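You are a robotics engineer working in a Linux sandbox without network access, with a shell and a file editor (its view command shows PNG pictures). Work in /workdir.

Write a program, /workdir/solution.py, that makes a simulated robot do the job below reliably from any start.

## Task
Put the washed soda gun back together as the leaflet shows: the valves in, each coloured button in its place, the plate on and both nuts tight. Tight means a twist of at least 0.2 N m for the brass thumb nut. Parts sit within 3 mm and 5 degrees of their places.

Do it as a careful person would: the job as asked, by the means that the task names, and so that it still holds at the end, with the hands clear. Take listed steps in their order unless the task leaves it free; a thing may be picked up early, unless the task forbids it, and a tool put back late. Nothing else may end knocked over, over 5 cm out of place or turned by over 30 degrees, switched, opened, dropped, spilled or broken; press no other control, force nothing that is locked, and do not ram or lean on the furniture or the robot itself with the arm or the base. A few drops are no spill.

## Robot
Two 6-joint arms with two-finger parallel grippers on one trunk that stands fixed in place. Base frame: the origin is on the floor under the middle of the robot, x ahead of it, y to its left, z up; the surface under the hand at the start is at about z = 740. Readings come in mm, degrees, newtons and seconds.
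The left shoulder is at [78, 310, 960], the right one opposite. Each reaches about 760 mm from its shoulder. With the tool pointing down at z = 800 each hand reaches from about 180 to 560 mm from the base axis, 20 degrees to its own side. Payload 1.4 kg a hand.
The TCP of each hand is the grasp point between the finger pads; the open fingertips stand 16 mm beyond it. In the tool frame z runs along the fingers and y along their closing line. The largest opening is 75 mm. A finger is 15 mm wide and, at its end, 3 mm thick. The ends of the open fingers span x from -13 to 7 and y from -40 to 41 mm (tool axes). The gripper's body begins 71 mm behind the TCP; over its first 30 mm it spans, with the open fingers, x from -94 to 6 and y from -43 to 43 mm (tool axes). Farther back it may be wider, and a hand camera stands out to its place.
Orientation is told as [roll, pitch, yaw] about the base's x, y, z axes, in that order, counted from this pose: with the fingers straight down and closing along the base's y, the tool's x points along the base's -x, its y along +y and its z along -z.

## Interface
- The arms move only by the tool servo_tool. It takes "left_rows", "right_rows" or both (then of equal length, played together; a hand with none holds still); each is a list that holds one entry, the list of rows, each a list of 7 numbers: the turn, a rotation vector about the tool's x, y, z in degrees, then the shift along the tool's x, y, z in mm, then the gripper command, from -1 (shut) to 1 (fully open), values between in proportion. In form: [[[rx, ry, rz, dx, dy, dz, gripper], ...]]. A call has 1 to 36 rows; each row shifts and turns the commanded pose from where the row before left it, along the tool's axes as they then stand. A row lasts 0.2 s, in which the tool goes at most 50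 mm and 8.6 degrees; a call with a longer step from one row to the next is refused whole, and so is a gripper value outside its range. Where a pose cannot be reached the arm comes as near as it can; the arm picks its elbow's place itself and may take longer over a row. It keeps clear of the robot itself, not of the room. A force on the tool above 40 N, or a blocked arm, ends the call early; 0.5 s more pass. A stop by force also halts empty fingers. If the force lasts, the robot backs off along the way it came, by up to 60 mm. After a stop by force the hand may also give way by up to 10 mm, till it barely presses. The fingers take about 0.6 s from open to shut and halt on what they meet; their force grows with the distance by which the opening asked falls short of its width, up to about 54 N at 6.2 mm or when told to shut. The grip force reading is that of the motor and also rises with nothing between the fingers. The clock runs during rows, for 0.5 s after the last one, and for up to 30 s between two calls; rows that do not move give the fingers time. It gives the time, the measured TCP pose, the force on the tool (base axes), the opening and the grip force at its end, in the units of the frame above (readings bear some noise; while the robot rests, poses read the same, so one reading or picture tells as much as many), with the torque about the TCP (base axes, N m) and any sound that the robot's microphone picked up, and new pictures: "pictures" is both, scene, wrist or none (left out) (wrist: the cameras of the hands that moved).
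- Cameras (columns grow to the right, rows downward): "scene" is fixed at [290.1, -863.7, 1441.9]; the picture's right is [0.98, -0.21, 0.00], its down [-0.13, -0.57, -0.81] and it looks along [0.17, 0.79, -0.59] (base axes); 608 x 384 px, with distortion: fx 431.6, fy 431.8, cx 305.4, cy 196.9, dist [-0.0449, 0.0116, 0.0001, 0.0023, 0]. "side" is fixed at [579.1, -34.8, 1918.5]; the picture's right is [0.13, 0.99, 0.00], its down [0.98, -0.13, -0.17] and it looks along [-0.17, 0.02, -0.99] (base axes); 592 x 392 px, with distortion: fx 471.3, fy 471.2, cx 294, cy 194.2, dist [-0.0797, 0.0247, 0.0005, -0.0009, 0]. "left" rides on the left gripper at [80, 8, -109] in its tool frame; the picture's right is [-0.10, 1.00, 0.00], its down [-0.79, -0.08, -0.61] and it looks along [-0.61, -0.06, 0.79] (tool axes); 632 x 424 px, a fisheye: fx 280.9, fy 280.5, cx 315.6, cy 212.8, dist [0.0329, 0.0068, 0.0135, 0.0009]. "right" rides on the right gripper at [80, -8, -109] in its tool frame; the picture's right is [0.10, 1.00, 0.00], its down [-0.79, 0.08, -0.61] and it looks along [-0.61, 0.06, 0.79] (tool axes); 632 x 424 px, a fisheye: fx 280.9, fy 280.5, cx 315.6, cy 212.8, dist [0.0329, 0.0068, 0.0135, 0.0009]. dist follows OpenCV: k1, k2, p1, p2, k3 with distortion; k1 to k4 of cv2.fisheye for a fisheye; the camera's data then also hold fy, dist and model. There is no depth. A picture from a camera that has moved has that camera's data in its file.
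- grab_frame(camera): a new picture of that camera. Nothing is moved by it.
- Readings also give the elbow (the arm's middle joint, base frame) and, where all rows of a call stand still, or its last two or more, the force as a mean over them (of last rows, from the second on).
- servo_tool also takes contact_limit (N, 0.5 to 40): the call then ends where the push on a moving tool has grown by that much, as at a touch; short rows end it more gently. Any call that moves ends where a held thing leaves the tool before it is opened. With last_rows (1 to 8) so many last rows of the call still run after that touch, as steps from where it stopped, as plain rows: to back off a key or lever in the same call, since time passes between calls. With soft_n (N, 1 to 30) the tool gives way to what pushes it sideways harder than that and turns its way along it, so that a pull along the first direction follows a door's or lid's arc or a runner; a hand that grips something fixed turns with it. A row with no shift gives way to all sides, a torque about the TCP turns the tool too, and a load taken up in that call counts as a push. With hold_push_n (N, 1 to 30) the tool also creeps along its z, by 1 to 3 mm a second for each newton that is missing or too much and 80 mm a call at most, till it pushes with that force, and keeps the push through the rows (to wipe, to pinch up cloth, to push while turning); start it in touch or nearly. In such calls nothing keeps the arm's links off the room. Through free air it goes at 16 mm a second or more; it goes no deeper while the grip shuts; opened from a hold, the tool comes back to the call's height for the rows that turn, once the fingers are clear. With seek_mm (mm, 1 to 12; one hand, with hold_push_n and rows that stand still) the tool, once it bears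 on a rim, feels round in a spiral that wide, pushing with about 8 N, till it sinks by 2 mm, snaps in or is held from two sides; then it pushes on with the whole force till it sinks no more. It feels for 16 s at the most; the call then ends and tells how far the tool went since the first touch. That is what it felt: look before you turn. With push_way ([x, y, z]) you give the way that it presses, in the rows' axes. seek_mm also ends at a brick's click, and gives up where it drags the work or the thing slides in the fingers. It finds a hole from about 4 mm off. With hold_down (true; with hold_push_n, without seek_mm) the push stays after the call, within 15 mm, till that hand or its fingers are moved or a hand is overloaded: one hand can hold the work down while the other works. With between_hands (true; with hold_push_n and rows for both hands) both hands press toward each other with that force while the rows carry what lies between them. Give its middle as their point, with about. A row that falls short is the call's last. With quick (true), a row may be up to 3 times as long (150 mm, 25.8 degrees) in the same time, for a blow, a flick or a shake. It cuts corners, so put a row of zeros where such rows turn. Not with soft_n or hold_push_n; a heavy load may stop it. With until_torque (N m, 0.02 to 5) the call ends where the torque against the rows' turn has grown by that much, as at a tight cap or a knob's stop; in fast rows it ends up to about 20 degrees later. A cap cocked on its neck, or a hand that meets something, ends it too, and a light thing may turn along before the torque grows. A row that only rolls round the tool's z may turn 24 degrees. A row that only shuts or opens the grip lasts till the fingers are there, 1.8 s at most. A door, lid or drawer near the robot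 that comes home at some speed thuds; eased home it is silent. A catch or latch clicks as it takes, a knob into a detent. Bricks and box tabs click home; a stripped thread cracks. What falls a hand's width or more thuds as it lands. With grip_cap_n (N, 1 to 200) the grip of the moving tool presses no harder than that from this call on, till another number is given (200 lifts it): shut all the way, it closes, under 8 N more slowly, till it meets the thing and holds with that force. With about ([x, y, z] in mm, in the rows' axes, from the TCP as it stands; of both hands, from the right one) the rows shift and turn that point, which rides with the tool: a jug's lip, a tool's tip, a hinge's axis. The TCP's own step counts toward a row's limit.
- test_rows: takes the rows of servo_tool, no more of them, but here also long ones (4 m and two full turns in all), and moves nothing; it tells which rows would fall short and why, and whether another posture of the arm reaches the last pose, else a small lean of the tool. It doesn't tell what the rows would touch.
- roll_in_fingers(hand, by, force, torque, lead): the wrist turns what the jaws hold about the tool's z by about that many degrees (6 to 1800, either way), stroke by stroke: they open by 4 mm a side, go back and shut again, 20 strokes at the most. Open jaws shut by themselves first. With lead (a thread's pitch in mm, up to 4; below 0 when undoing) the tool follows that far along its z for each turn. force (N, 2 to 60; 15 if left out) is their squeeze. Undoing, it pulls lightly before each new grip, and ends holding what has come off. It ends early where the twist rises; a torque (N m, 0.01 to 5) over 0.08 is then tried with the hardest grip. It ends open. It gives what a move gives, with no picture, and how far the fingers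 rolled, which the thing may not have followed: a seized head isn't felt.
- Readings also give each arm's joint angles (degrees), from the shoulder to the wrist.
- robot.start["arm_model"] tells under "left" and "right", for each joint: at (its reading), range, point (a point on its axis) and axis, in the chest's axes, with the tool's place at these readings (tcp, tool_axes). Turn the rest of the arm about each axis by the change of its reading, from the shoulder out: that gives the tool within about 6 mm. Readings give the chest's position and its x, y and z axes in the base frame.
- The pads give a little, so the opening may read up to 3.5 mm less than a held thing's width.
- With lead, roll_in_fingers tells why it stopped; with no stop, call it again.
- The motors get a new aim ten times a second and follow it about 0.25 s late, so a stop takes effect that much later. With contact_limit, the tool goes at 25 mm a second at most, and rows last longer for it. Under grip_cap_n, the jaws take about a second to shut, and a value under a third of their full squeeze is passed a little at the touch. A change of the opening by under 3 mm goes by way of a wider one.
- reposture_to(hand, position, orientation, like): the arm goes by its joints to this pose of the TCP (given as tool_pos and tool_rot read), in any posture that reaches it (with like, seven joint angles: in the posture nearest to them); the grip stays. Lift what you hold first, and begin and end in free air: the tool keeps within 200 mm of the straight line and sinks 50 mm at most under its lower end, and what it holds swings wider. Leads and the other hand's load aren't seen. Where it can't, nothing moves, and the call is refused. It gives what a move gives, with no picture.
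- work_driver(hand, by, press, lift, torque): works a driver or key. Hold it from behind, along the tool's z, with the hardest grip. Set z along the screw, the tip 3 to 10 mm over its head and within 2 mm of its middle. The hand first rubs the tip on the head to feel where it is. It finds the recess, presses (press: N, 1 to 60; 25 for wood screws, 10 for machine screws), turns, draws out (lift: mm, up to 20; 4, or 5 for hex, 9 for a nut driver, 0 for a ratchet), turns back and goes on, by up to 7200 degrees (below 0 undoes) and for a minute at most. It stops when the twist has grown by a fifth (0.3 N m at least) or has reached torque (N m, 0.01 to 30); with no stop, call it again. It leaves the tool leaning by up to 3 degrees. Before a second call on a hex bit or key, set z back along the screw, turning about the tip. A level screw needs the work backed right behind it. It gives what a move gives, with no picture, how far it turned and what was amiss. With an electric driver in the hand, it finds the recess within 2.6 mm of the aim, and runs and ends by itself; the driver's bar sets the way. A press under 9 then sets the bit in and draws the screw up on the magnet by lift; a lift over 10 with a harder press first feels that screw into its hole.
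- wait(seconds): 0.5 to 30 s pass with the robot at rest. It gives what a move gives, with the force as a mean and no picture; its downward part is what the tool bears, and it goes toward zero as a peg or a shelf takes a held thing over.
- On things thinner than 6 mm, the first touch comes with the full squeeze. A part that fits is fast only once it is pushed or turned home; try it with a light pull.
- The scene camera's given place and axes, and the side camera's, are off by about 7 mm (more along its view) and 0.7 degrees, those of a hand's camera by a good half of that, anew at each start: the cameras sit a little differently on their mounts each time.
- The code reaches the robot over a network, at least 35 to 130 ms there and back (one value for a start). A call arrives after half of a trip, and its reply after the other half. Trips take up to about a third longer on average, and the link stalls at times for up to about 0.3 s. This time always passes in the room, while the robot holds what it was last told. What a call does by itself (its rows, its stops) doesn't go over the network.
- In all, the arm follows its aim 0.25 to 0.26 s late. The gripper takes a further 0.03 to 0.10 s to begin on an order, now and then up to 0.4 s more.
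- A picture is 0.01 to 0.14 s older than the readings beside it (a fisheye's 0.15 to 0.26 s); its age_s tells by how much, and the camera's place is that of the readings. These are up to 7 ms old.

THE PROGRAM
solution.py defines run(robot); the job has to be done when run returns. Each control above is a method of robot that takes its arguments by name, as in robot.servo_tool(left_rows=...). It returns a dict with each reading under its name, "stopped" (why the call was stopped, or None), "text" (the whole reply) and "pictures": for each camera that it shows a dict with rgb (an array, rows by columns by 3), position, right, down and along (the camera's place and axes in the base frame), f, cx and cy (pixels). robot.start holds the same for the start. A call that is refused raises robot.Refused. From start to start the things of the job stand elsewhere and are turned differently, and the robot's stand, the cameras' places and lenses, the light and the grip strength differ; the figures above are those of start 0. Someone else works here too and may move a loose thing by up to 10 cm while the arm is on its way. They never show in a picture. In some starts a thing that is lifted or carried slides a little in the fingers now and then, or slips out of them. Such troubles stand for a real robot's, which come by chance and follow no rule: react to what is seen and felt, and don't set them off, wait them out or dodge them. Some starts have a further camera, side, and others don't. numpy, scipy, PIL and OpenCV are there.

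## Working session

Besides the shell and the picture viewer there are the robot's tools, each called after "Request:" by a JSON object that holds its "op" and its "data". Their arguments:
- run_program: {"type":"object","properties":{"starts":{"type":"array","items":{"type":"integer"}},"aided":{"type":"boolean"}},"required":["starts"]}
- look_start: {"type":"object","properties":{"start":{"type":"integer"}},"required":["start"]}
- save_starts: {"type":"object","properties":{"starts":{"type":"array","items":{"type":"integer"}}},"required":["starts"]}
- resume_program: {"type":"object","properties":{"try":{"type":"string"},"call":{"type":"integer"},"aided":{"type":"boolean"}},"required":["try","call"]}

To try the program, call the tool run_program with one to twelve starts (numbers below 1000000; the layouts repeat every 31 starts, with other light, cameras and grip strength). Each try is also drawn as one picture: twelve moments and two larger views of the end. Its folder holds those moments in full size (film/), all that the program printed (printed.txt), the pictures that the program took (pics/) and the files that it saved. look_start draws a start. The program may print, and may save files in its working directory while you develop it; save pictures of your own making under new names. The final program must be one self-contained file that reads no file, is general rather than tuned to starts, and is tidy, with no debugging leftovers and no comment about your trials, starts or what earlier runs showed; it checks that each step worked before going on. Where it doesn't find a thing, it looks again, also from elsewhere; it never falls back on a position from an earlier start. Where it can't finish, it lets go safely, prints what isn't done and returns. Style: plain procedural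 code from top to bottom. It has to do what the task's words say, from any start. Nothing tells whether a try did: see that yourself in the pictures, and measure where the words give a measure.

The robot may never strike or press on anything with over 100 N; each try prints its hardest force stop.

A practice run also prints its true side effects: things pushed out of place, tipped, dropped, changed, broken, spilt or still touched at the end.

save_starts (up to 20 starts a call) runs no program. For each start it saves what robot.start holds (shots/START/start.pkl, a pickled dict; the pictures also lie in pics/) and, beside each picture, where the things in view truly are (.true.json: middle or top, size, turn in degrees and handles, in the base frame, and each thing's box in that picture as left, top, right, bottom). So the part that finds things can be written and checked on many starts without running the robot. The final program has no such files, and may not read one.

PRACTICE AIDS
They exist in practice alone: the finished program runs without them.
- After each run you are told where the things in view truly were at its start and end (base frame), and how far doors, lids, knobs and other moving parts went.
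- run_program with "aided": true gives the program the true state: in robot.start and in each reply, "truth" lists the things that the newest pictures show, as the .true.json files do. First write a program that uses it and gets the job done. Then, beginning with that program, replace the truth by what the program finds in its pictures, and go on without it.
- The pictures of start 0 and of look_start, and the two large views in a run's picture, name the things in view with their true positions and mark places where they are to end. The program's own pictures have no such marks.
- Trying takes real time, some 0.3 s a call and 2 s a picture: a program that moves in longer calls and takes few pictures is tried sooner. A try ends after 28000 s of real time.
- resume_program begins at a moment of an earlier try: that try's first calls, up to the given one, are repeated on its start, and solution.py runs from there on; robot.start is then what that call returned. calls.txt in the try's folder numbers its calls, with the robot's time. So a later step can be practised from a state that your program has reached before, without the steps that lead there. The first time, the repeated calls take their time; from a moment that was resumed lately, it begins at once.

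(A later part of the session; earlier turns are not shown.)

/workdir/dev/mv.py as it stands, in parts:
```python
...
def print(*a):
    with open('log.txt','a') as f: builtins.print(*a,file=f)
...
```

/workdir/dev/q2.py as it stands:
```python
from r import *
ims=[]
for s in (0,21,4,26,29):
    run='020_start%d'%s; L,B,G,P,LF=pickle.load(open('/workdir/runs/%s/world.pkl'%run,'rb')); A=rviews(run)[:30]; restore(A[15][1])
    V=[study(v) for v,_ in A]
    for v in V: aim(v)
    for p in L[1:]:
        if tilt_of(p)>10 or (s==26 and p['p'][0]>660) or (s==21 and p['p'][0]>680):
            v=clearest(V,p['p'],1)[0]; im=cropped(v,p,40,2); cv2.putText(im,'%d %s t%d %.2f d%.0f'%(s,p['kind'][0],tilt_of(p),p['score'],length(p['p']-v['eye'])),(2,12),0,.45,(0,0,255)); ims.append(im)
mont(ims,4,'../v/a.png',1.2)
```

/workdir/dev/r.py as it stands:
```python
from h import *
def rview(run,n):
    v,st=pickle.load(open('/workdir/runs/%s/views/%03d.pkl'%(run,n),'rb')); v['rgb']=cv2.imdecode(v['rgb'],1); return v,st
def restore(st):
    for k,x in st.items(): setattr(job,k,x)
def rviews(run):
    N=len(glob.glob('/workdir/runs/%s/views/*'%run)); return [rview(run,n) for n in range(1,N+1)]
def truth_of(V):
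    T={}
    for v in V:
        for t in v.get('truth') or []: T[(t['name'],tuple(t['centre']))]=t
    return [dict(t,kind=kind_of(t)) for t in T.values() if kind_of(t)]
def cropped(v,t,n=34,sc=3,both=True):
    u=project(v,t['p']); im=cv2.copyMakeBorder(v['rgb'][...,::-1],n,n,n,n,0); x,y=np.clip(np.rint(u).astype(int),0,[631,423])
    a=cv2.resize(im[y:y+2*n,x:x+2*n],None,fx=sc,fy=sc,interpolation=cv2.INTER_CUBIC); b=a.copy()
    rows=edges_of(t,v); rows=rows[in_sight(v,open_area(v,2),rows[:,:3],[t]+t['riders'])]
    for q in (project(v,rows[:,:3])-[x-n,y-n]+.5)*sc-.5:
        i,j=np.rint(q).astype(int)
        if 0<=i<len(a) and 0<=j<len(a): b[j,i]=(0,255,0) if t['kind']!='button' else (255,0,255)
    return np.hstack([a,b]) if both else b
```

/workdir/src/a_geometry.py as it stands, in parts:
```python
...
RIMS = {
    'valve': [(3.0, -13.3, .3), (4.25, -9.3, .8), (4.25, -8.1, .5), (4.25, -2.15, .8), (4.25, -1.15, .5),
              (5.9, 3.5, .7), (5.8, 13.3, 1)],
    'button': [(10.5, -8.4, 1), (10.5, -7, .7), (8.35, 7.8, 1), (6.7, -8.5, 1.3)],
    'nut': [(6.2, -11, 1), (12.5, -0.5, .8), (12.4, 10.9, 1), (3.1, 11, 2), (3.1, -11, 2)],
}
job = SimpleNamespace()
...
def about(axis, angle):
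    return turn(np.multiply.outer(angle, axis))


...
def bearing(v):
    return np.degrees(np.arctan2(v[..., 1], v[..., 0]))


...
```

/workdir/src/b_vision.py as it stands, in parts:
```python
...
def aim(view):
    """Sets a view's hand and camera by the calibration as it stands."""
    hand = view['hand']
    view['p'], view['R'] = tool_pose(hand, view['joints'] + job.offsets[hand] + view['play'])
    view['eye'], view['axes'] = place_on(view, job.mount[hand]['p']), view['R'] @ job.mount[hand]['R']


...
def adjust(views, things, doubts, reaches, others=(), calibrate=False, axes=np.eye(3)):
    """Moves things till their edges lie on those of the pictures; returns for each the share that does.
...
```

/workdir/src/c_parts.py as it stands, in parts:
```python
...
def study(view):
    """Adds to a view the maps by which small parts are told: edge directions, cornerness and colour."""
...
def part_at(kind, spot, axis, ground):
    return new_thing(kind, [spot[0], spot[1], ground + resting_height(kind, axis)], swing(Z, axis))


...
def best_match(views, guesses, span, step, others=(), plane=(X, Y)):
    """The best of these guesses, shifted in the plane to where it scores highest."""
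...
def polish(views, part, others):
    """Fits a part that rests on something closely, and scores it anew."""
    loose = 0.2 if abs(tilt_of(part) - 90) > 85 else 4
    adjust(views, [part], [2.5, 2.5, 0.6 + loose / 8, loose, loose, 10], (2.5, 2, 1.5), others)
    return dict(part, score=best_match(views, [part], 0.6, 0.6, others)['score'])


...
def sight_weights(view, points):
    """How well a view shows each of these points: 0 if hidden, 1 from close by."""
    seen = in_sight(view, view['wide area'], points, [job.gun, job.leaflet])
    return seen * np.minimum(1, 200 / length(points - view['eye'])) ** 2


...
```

View /workdir/v/a.png

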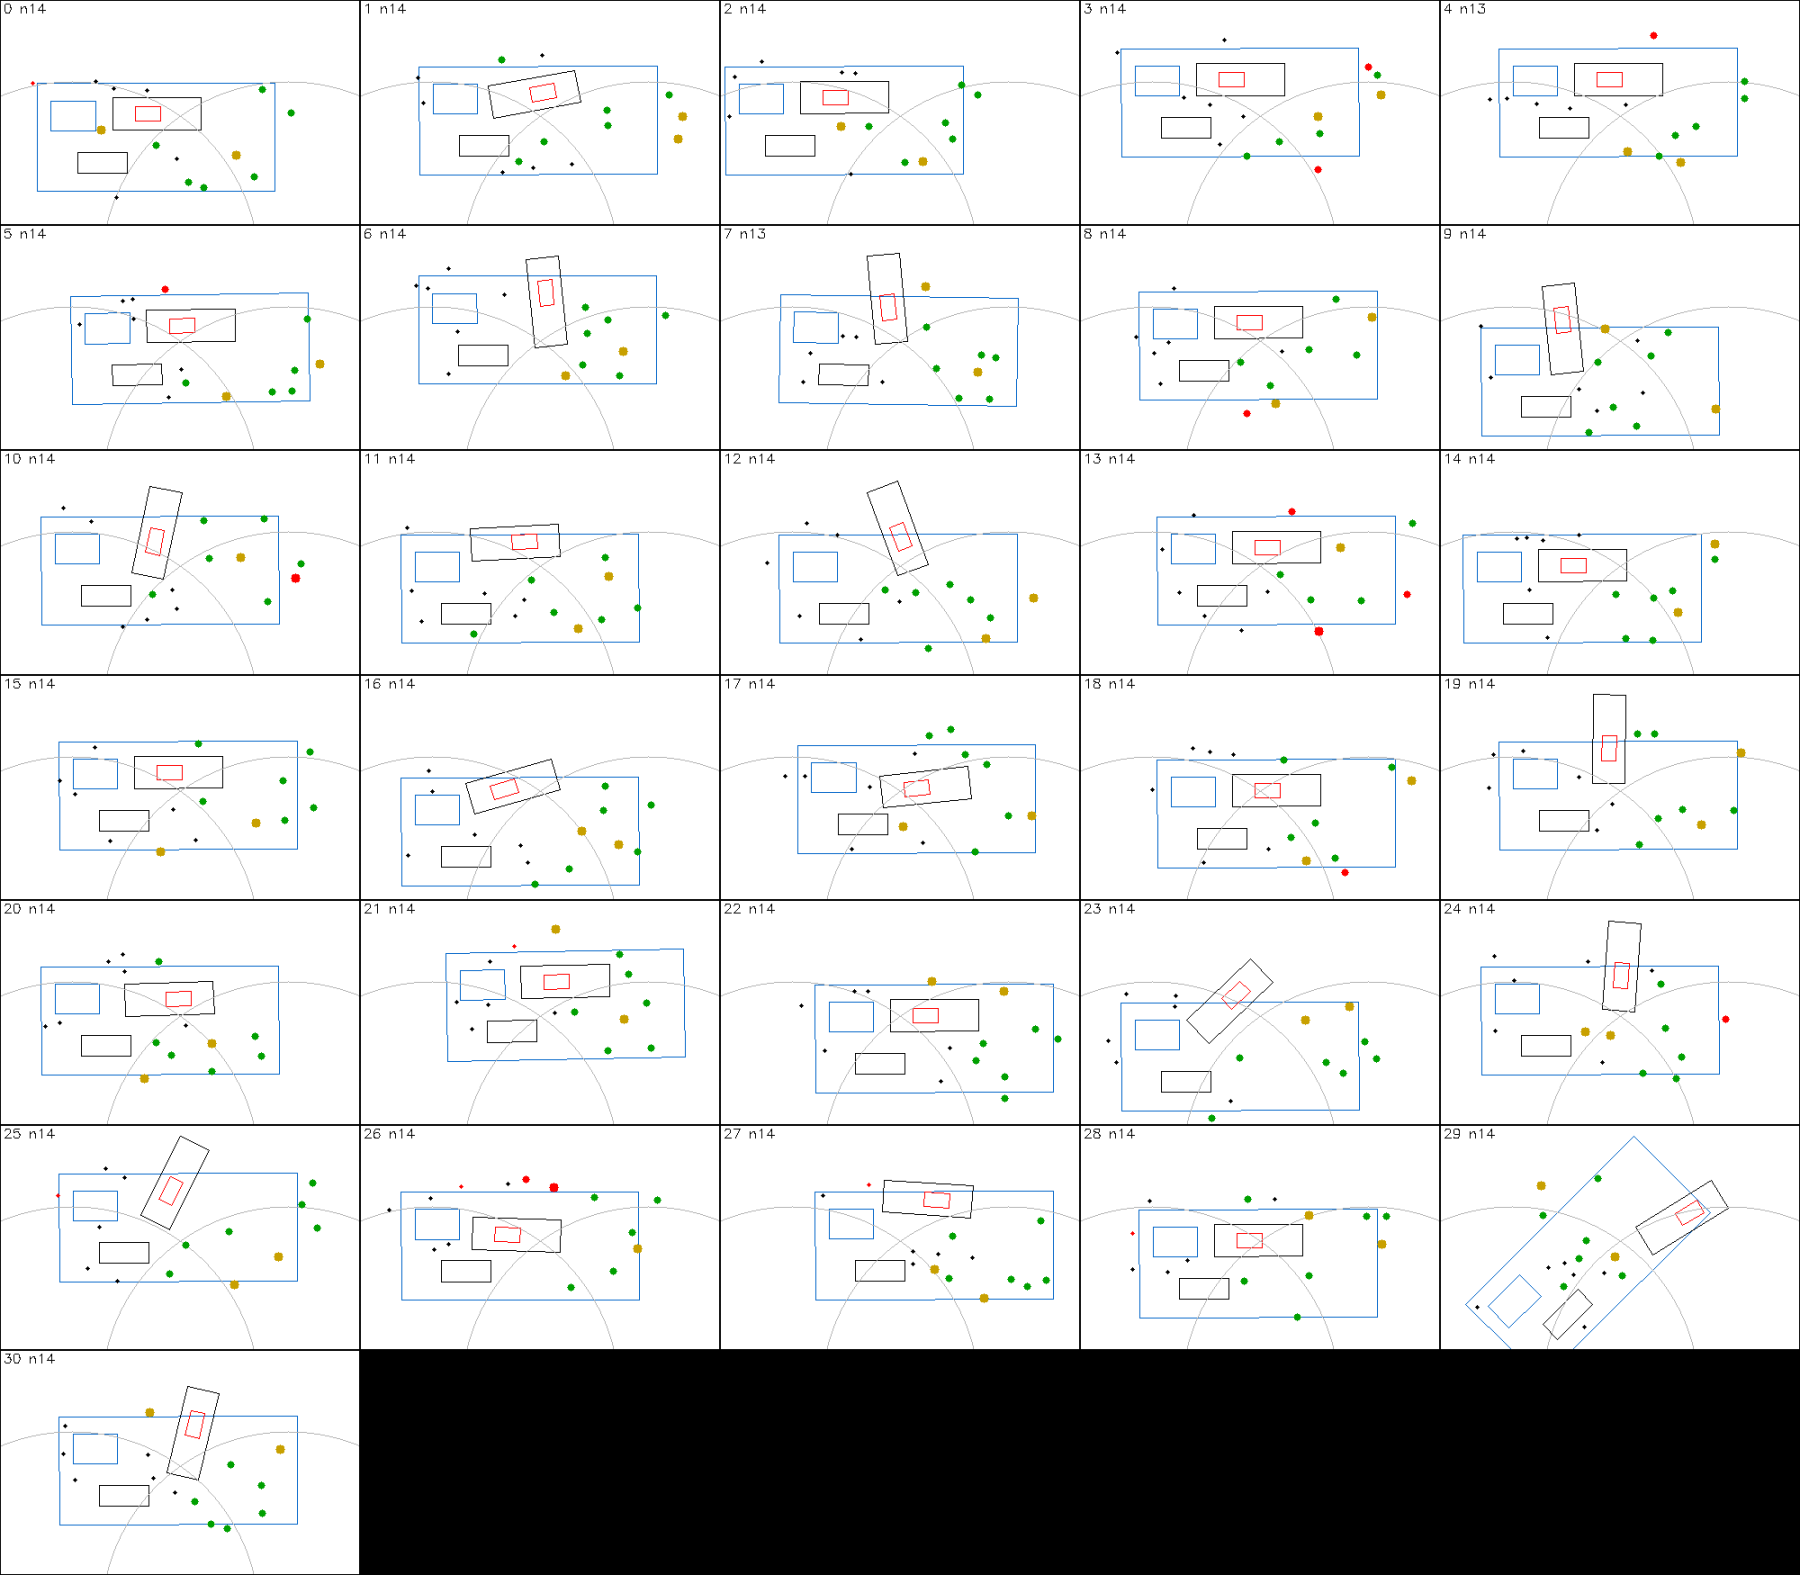

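```bash
cd /workdir/dev; rm ../v/a.png; sed -i "s/v=clearest(V,p\['p'\],1)\[0\];/v=max(V,key=lambda v:sight_weights(v,p['p'][None]+8*Z)[0]+(sample(v['wide area'],project(v,p['p'][None]))[0]>0)*9\/length(p['p']-v['eye']));/" q2.py; python q2.py
```

```text
(no output)
```

View /workdir/v/a.png

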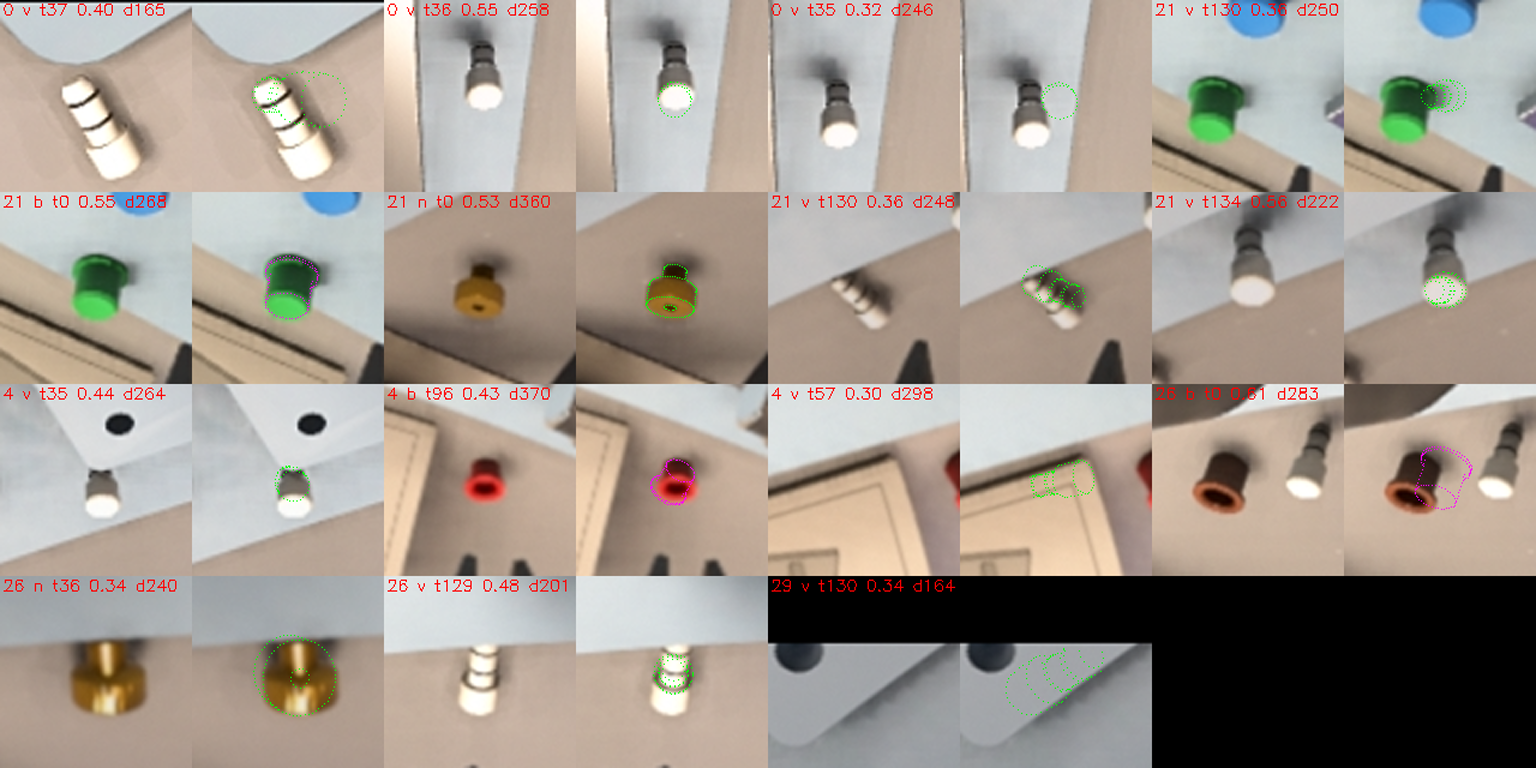

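```bash
cd /workdir/dev; cat > q3.py <<'E'
from r import *
def errors(V,T):
    # per view: fit true upright parts individually; report scatter after a common rigid 2D fit
    E=[]
    for v in V:
        sv=study(v)
        for t in T:
            if t['kind'] not in RIMS or t['tilt']>3 or t['kind']=='valve' and 0: continue
            c=np.array(t['centre'],float); g=750 if t['foot_top_z'][0]>748 else 740
            p=part_at(t['kind'],(c-tp)@RR.T+job.plate['p'],Z,g)
            if sight_weights(sv,p['p'][None])[0]<.45: continue
            b=best_match([sv],[p],15,1.5); b=polish([sv],b,[])
            if b['score']>.55: E.append((v['n'],v['hand']=='left',*c[:2],*b['p'][:2]))
    E=np.array(E); a=E[:,2]+1j*E[:,3]; b=E[:,4]+1j*E[:,5]; r=((b-b.mean())*(a-a.mean()).conj()).sum(); r/=abs(r); e=(b-b.mean())/r-(a-a.mean())
    return 'n%d rms %.1f max %.1f LR %s yaw %.1f shift %s'%(len(e),np.sqrt((abs(e)**2).mean()),abs(e).max(),np.round(e[E[:,1]==1].mean()-e[E[:,1]==0].mean(),1),np.angle(r,deg=True),np.round(b.mean()-a.mean()))
if __name__=='__main__':
  for s in (0,21,4,26,29):
    run='020_start%d'%s; A=rviews(run)[:23]; restore(A[15][1]); V=[v for v,_ in A]; T=truth_of(V); V=[v for v in V if v['width']<12]
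    for v in V: aim(v)
    pl=[t for t in T if t['kind']=='plate'][0]; tp=np.array(pl['centre'],float); RR=about(Z,(bearing(job.plate['R'][:,0])-pl['yaw']+90)%180-90)
    print(s,errors(V,T),job.offsets['left'],job.offsets['right']); t0=time.time()
    for k in range(2):
        sh=adjust(V,[job.board,job.plate,job.gun],[[30,30,.1,.05,.05,8],[5,5,.5,.2,.2,5],[5,5,3,2,2,5]],(14,10,7,5,4,3,2,2,1.5)[3*k:],calibrate=True)
    print('  ',round(time.time()-t0),sh,errors(V,T),job.offsets['left'],job.offsets['right'],np.std([v['play'] for v in V],axis=0))
E
python q3.py
```

```text
0 n19 rms 2.7 max 4.9 LR (-1.3-2.9j) yaw 0.7 shift (8+2j) [ 0.53  0.16 -0.91  0.28  0.03 -0.21] [ 0.44 -0.23 -0.68 -1.49 -0.13 -3.05]
   2 [0.73 0.79 0.61] n20 rms 0.6 max 1.6 LR (-0+0.1j) yaw 0.8 shift (6+3j) [ 0.77 -0.59  0.27 -0.31 -0.02 -0.15] [ 0.59 -0.36 -0.21 -1.81 -0.18 -3.15] [0.07 0.08 0.08 0.08 0.14 0.07]
21 n22 rms 2.9 max 5.4 LR (-4.4+0.7j) yaw 0.9 shift (15+11j) [ 0.8   0.4  -1.2   1.38  1.47  2.01] [ 0.98 -0.43 -0.84 -2.43 -0.64  4.74]
   2 [0.72 0.79 0.5 ] n22 rms 1.1 max 2.6 LR (-0.5+1j) yaw 1.5 shift (14+14j) [ 1.1   0.54 -1.32  1.44  1.54  2.06] [ 1.38 -0.43 -0.5  -2.98 -0.77  4.86] [0.06 0.07 0.07 0.09 0.15 0.08]
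4 n19 rms 3.7 max 9.2 LR (0.2-2.9j) yaw -0.2 shift (8+1j) [ 0.14 -0.42 -0.57 -0.74 -0.41  4.79] [-0.87 -0.05 -1.17 -0.07  2.56 -0.16]
   2 [0.69 0.8  0.5 ] n19 rms 1.4 max 3.1 LR (0.4+0.2j) yaw -0.3 shift (7+0j) [ 0.09 -0.17 -0.54 -1.07 -0.65  4.93] [-1.21 -0.26 -0.54 -0.46  2.6  -0.27] [0.06 0.09 0.07 0.07 0.19 0.07]
26 n17 rms 2.9 max 7.1 LR (1.1+0.2j) yaw -1.2 shift (-1-6j) [-0.7  -0.29 -0.49 -0.02  0.37  0.3 ] [-1.47  0.39 -0.88  3.23  2.   -1.72]
   2 [0.73 0.75 0.59] n18 rms 0.9 max 2.0 LR 0.5j yaw -1.4 shift (-2-10j) [-1.16  0.3  -1.11  0.12  0.38  0.11] [-2.02  0.76 -1.21  3.55  2.15 -2.14] [0.06 0.07 0.05 0.07 0.11 0.07]
29 n45 rms 4.5 max 13.3 LR (1.2-13.8j) yaw 0.1 shift (-0+3j) [ 0.16 -0.22 -0.32  1.63  1.43 -1.35] [-0.02 -0.21 -0.35  0.7   0.66 -0.81]
   2 [0.7  0.76 0.52] n46 rms 0.8 max 1.7 LR (0.2+0j) yaw 0.2 shift (-5+1j) [-0.2  -0.22 -0.    1.54  1.48 -1.64] [-0.35 -0.52  0.28  0.62  0.78 -1.01] [0.08 0.08 0.09 0.1  0.15 0.07]
```

```bash
cd /workdir; ls; wc -l src/*.py; cat build.sh; cat src/a_geometry.py
```

```text
__pycache__
build.sh
dev
lst.py
mont.py
pics
runs
shots
solution.py
src
start0
v
  214 src/a_geometry.py
  307 src/b_vision.py
  154 src/c_parts.py
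  178 src/d_motion.py
  256 src/e_plan.py
  418 src/f_steps.py
 1527 total
#!/bin/bash
# build.sh [final | extra dev files...]
cd /workdir
if [ "$1" = final ]; then cat src/[a-f]_*.py | grep -v '#DEV$' > solution.py
else cat src/[a-f]_*.py dev/hook.py "$@" > solution.py; fi
python -c "import ast;ast.parse(open('solution.py').read())" && wc -l solution.py
"""Puts the soda gun together: valves, coloured buttons, plate and two thumb nuts.

Lengths are in mm, angles in degrees, forces in N. A thing is a dict with its kind, its
place p and its axes R in the base frame; the z axis of a small part runs from foot to top.
"""
from types import SimpleNamespace

import cv2
import numpy as np
from scipy.fft import fft2, ifft2
from scipy.optimize import linear_sum_assignment
from scipy.spatial.transform import Rotation

X, Y, Z = np.eye(3)
TABLE, BOARD, GUN_TOP = 740.0, 750.0, 838.0

# The arms: first joint, link lengths, the TCP as seen from the wrist, stiffness in N m per degree.
SHOULDER = {'left': np.array([60.0, 300.0, 960.0]), 'right': np.array([60.0, -300.0, 960.0])}
HANDS = list(SHOULDER)
UPPER_ARM, FOREARM, WRIST, FOREARM_BEND = 264.0, 252.3, 73.9, 13.77
WRIST_TO_TCP = np.array([44.4, 0.0, 166.2])
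FINGERS_DOWN = np.diag([-1.0, 1.0, -1.0])
STIFFNESS = np.array([1.4, 1.4, 1.4, 0.175, 0.175, 0.175])

# A finger, in slices along the tool's z: z, x of its back edge, y of its inner and outer side. Its front is flat.
FINGER_FRONT = 6.6
FINGER = np.array([(-71, -94, 4, 24), (-50, -72, 3, 24), (-32, -51.5, 2.2, 16.3), (-20, -38.4, 1.6, 11.25),
                   (-12, -31.8, 1.2, 7.9), (-7, -27.7, 0.95, 6.7), (5, -17.2, 0.4, 4.7), (16.5, -3.5, -0.2, 2.7)])

# The gun as the leaflet shows it, x toward the hose. Ports and colours are in the leaflet's order.
PORTS = np.array([(x, y, 0.0) for y in (14, -14) for x in (-28, 0, 28)])
COLOURS = ['blue', 'brown', 'yellow', 'green', 'red', 'orange']
STUDS = np.array([(-58.0, 0, 0), (58.0, 0, 0)])
GUN_SIDE = [(-98, 12), (-95, 17), (-71, 31), (72, 31), (101, 15.5), (127, 15)]
RACK_HOLES = np.array([(x, y, 18.0) for y in (35, 85) for x in (-275, -230, -185)])

# Things as upright prisms with round corners: x, y, bottom, top, half length, half width, corner radius.
SOLIDS = {kind: np.array(rows, float) for kind, rows in {
    'valve': [(0, 0, -13.5, 3.5, 4, 4, 4), (0, 0, 3.5, 13.5, 6, 6, 6)],
    'button': [(0, 0, -8.5, -7, 10.5, 10.5, 10.5), (0, 0, -7, 8, 8.45, 8.45, 8.45)],
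    'nut': [(0, 0, -11, -0.7, 6.1, 6.1, 6.1), (0, 0, -0.7, 11, 12.6, 12.6, 12.6)],
    'plate': [(0, 0, -2.5, 2.5, 69, 29, 9)],
    'board': [(0, 0, -10, 0, 330, 150, 14), (-230, 60, 0, 18, 62, 42, 6), (-150, -70, 0, 9, 36, 22, 8)],
    'gun': [(0, 0, -27, 0, 98, 31, 30), (110, 0, -27, 0, 46, 15, 4), (25, 0, -87, -82, 123, 45, 1),
            (-50, 0, -82, -12, 8, 37, 1), (110, 0, -82, -8, 8, 22, 1), (-80, 0, -65, -27, 14, 14, 14),
            (-58, 0, 0, 23, 3, 3, 3), (58, 0, 0, 23, 3, 3, 3), (-58, 0, 0, 4, 6, 6, 6), (58, 0, 0, 4, 6, 6, 6)],
    'leaflet': [(0, 0, -40, 0, 210, 149, 1)],
    'robot': [(0, 0, -900, -25, 152, 440, 5), (60, 300, -100, 130, 85, 85, 85), (60, -300, -100, 130, 85, 85, 85)],
}.items()}
RADIUS = {'valve': 15, 'button': 14, 'nut': 17, 'plate': 75, 'board': 365, 'gun': 180, 'leaflet': 260, 'robot': 520}

# Rims that show on the small parts: radius, height, weight.
RIMS = {
    'valve': [(3.0, -13.3, .3), (4.25, -9.3, .8), (4.25, -8.1, .5), (4.25, -2.15, .8), (4.25, -1.15, .5),
              (5.9, 3.5, .7), (5.8, 13.3, 1)],
    'button': [(10.5, -8.4, 1), (10.5, -7, .7), (8.35, 7.8, 1), (6.7, -8.5, 1.3)],
    'nut': [(6.2, -11, 1), (12.5, -0.5, .8), (12.4, 10.9, 1), (3.1, 11, 2), (3.1, -11, 2)],
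}

job = SimpleNamespace()


class Trouble(Exception):
    """A step did not go as it should."""


# ---------------------------------------------------------------- geometry

def length(v):
    return np.sqrt((np.asarray(v) ** 2).sum(-1))


def unit(v):
    return v / (length(v)[..., None] + 1e-12)


def turn(v):
    """Rotation matrices of rotation vectors."""
    v = np.array(v, float)
    return Rotation.from_rotvec(v.reshape(-1, 3), degrees=True).as_matrix().reshape(v.shape[:-1] + (3, 3))


def turn_of(R):
    return Rotation.from_matrix(R).as_rotvec(degrees=True)


def about(axis, angle):
    return turn(np.multiply.outer(angle, axis))


def swing(a, b):
    """The shortest rotation that takes direction a to direction b."""
    normal = np.cross(a, b)
    return about(unit(normal + 1e-9 * Y), np.degrees(np.arctan2(length(normal), (a * b).sum(-1))))


def rotated(R, v):
    return (R @ np.asarray(v)[..., None])[..., 0]


def combinations(*ranges):
    return [values.ravel() for values in np.meshgrid(*ranges, indexing='ij')]


def bearing(v):
    return np.degrees(np.arctan2(v[..., 1], v[..., 0]))


def angle_between(a, b):
    return np.degrees(np.arccos(np.clip((unit(a) * unit(b)).sum(-1), -1, 1)))


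def attitude(heading, lean, side=0.0):
    """Tool axes with the fingers leaning from straight down toward the heading."""
    return about(Z, heading) @ about(X, side) @ about(Y, -np.asarray(lean)) @ FINGERS_DOWN


def tool_pose(hand, joints):
    base, shoulder, elbow, flex, side, roll = np.moveaxis(joints, -1, 0)
    R = about(Z, base) @ about(Y, shoulder + elbow + flex - 180) @ about(X, side) @ FINGERS_DOWN @ about(Z, roll)
    slopes = np.radians(np.stack([shoulder, shoulder + elbow - FOREARM_BEND, shoulder + elbow + flex], -1))
    out, up = 20 + np.sin(slopes) @ [UPPER_ARM, FOREARM, WRIST], np.cos(slopes) @ [UPPER_ARM, FOREARM, WRIST]
    wrist = np.stack([out * np.cos(np.radians(base)), out * np.sin(np.radians(base)), up], -1)
    return SHOULDER[hand] + wrist + R @ WRIST_TO_TCP, R


def joints_at(hand, p, R):
    """Joint angles for tool poses, and how far (mm or degrees) they are from the arm's limits."""
    wrist = p - R @ WRIST_TO_TCP - SHOULDER[hand]
    base = bearing(wrist)
    local = about(Z, -base) @ R
    side = np.degrees(np.arcsin(np.clip(local[..., 1, 2], -1, 1)))
    pitch = np.arctan2(local[..., 0, 2], -local[..., 2, 2])
    roll = np.degrees(np.arctan2(local[..., 1, 0], local[..., 1, 1]))
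    out = length(wrist[..., :2]) - 20 - WRIST * np.sin(pitch)
    up = wrist[..., 2] + WRIST * np.cos(pitch)
    span = np.hypot(out, up)
    bend = np.arccos(np.clip((span ** 2 - UPPER_ARM ** 2 - FOREARM ** 2) / (2 * UPPER_ARM * FOREARM), -1, 1))
    shoulder = np.degrees(np.arctan2(out, up) - np.arctan2(FOREARM * np.sin(bend), UPPER_ARM + FOREARM * np.cos(bend)))
    elbow = np.degrees(bend) + FOREARM_BEND
    flex = 180 - np.degrees(pitch) - shoulder - elbow
    room = np.min([UPPER_ARM + FOREARM - span, 118 - shoulder, shoulder + 88, 175 - elbow,
                   88 - abs(flex), 88 - abs(side), 118 - abs(roll)], axis=0)
    return np.stack([base, shoulder, elbow, flex, side, roll], -1), room


def read_joints(reply, hand):
    roll, pitch, yaw = reply[hand + '_tool_rot']
    R = about(Z, yaw) @ about(Y, pitch) @ about(X, roll) @ FINGERS_DOWN
    return joints_at(hand, np.array(reply[hand + '_tool_pos']), R)[0]


def new_thing(kind, p, R):
    return dict(kind=kind, p=np.array(p, float), R=R, riders=[])


def place_on(thing, local):
    return thing['p'] + np.asarray(local) @ thing['R'].T


def shift_thing(thing, shift, rotation):
    """Moves a thing, and all that is seated on it, and turns it about its own place."""
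    centre = thing['p']
    for one in [thing] + thing['riders']:
        one['p'], one['R'] = centre + shift + rotation @ (one['p'] - centre), rotation @ one['R']


def outside(solids, local):
    """Signed distances of points, given from the middle of each prism, to these prisms."""
    flat = np.abs(local[..., :2]) - solids[:, 4:6] + solids[:, 6:]
    across = length(np.maximum(flat, 0)) + np.minimum(flat.max(-1), 0) - solids[:, 6]
    along = np.abs(local[..., 2]) - (solids[:, 3] - solids[:, 2]) / 2
    return np.hypot(np.maximum(across, 0), np.maximum(along, 0)) + np.minimum(np.maximum(across, along), 0)


def from_solids(thing, points):
    solids = SOLIDS[thing['kind']]
    middles = np.c_[solids[:, :2], solids[:, 2:4].mean(1)]
    return solids, ((points - thing['p']) @ thing['R'])[..., None, :] - middles


def distance_to(thing, points):
    return outside(*from_solids(thing, points)).min(-1)


def hidden_by(thing, points, eye):
    """Tells for each point whether the thing stands between it and the eye."""
    solids, start = from_solids(thing, points)
    way = ((eye - points) @ thing['R'])[:, None] + 1e-9
    half = np.c_[solids[:, 4:6], (solids[:, 3] - solids[:, 2]) / 2] - 0.3
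    middle, span = -start / way, half / np.abs(way)
    enter, leave = np.maximum((middle - span).max(-1), 0), np.minimum((middle + span).min(-1), 1)
    point, solid = crossed = np.nonzero(enter < leave)
    within = enter[crossed] + (leave - enter)[crossed] * np.array([[0.1], [0.5], [0.9]])
    hidden = np.zeros(len(points), bool)
    hidden[point[outside(solids[solid], start[crossed] + within[..., None] * way[point, 0]).min(0) < -0.3]] = True
    return hidden


def ground_at(points):
    """Height of the table, or of the highest known face, under these points."""
    ground = np.full(points.shape[:-1], TABLE)
    for thing in (job.board, job.plate, job.gun):
        solids, local = from_solids(thing, points)
        top = points[..., 2:] - local[..., 2] + (solids[:, 3] - solids[:, 2]) / 2
        under = (outside(solids, local * [1, 1, 0]) < 0) & (top < points[..., 2:])
        ground = np.maximum(ground, (top * under).max(-1))
    return ground


def resting_height(kind, axis):
    """How high the middle of a small part with this axis is over its lowest point."""
    solids = SOLIDS[kind]
    return (solids[:, 4:5] * length(axis[:2]) - solids[:, 2:4] * axis[2]).max()
```

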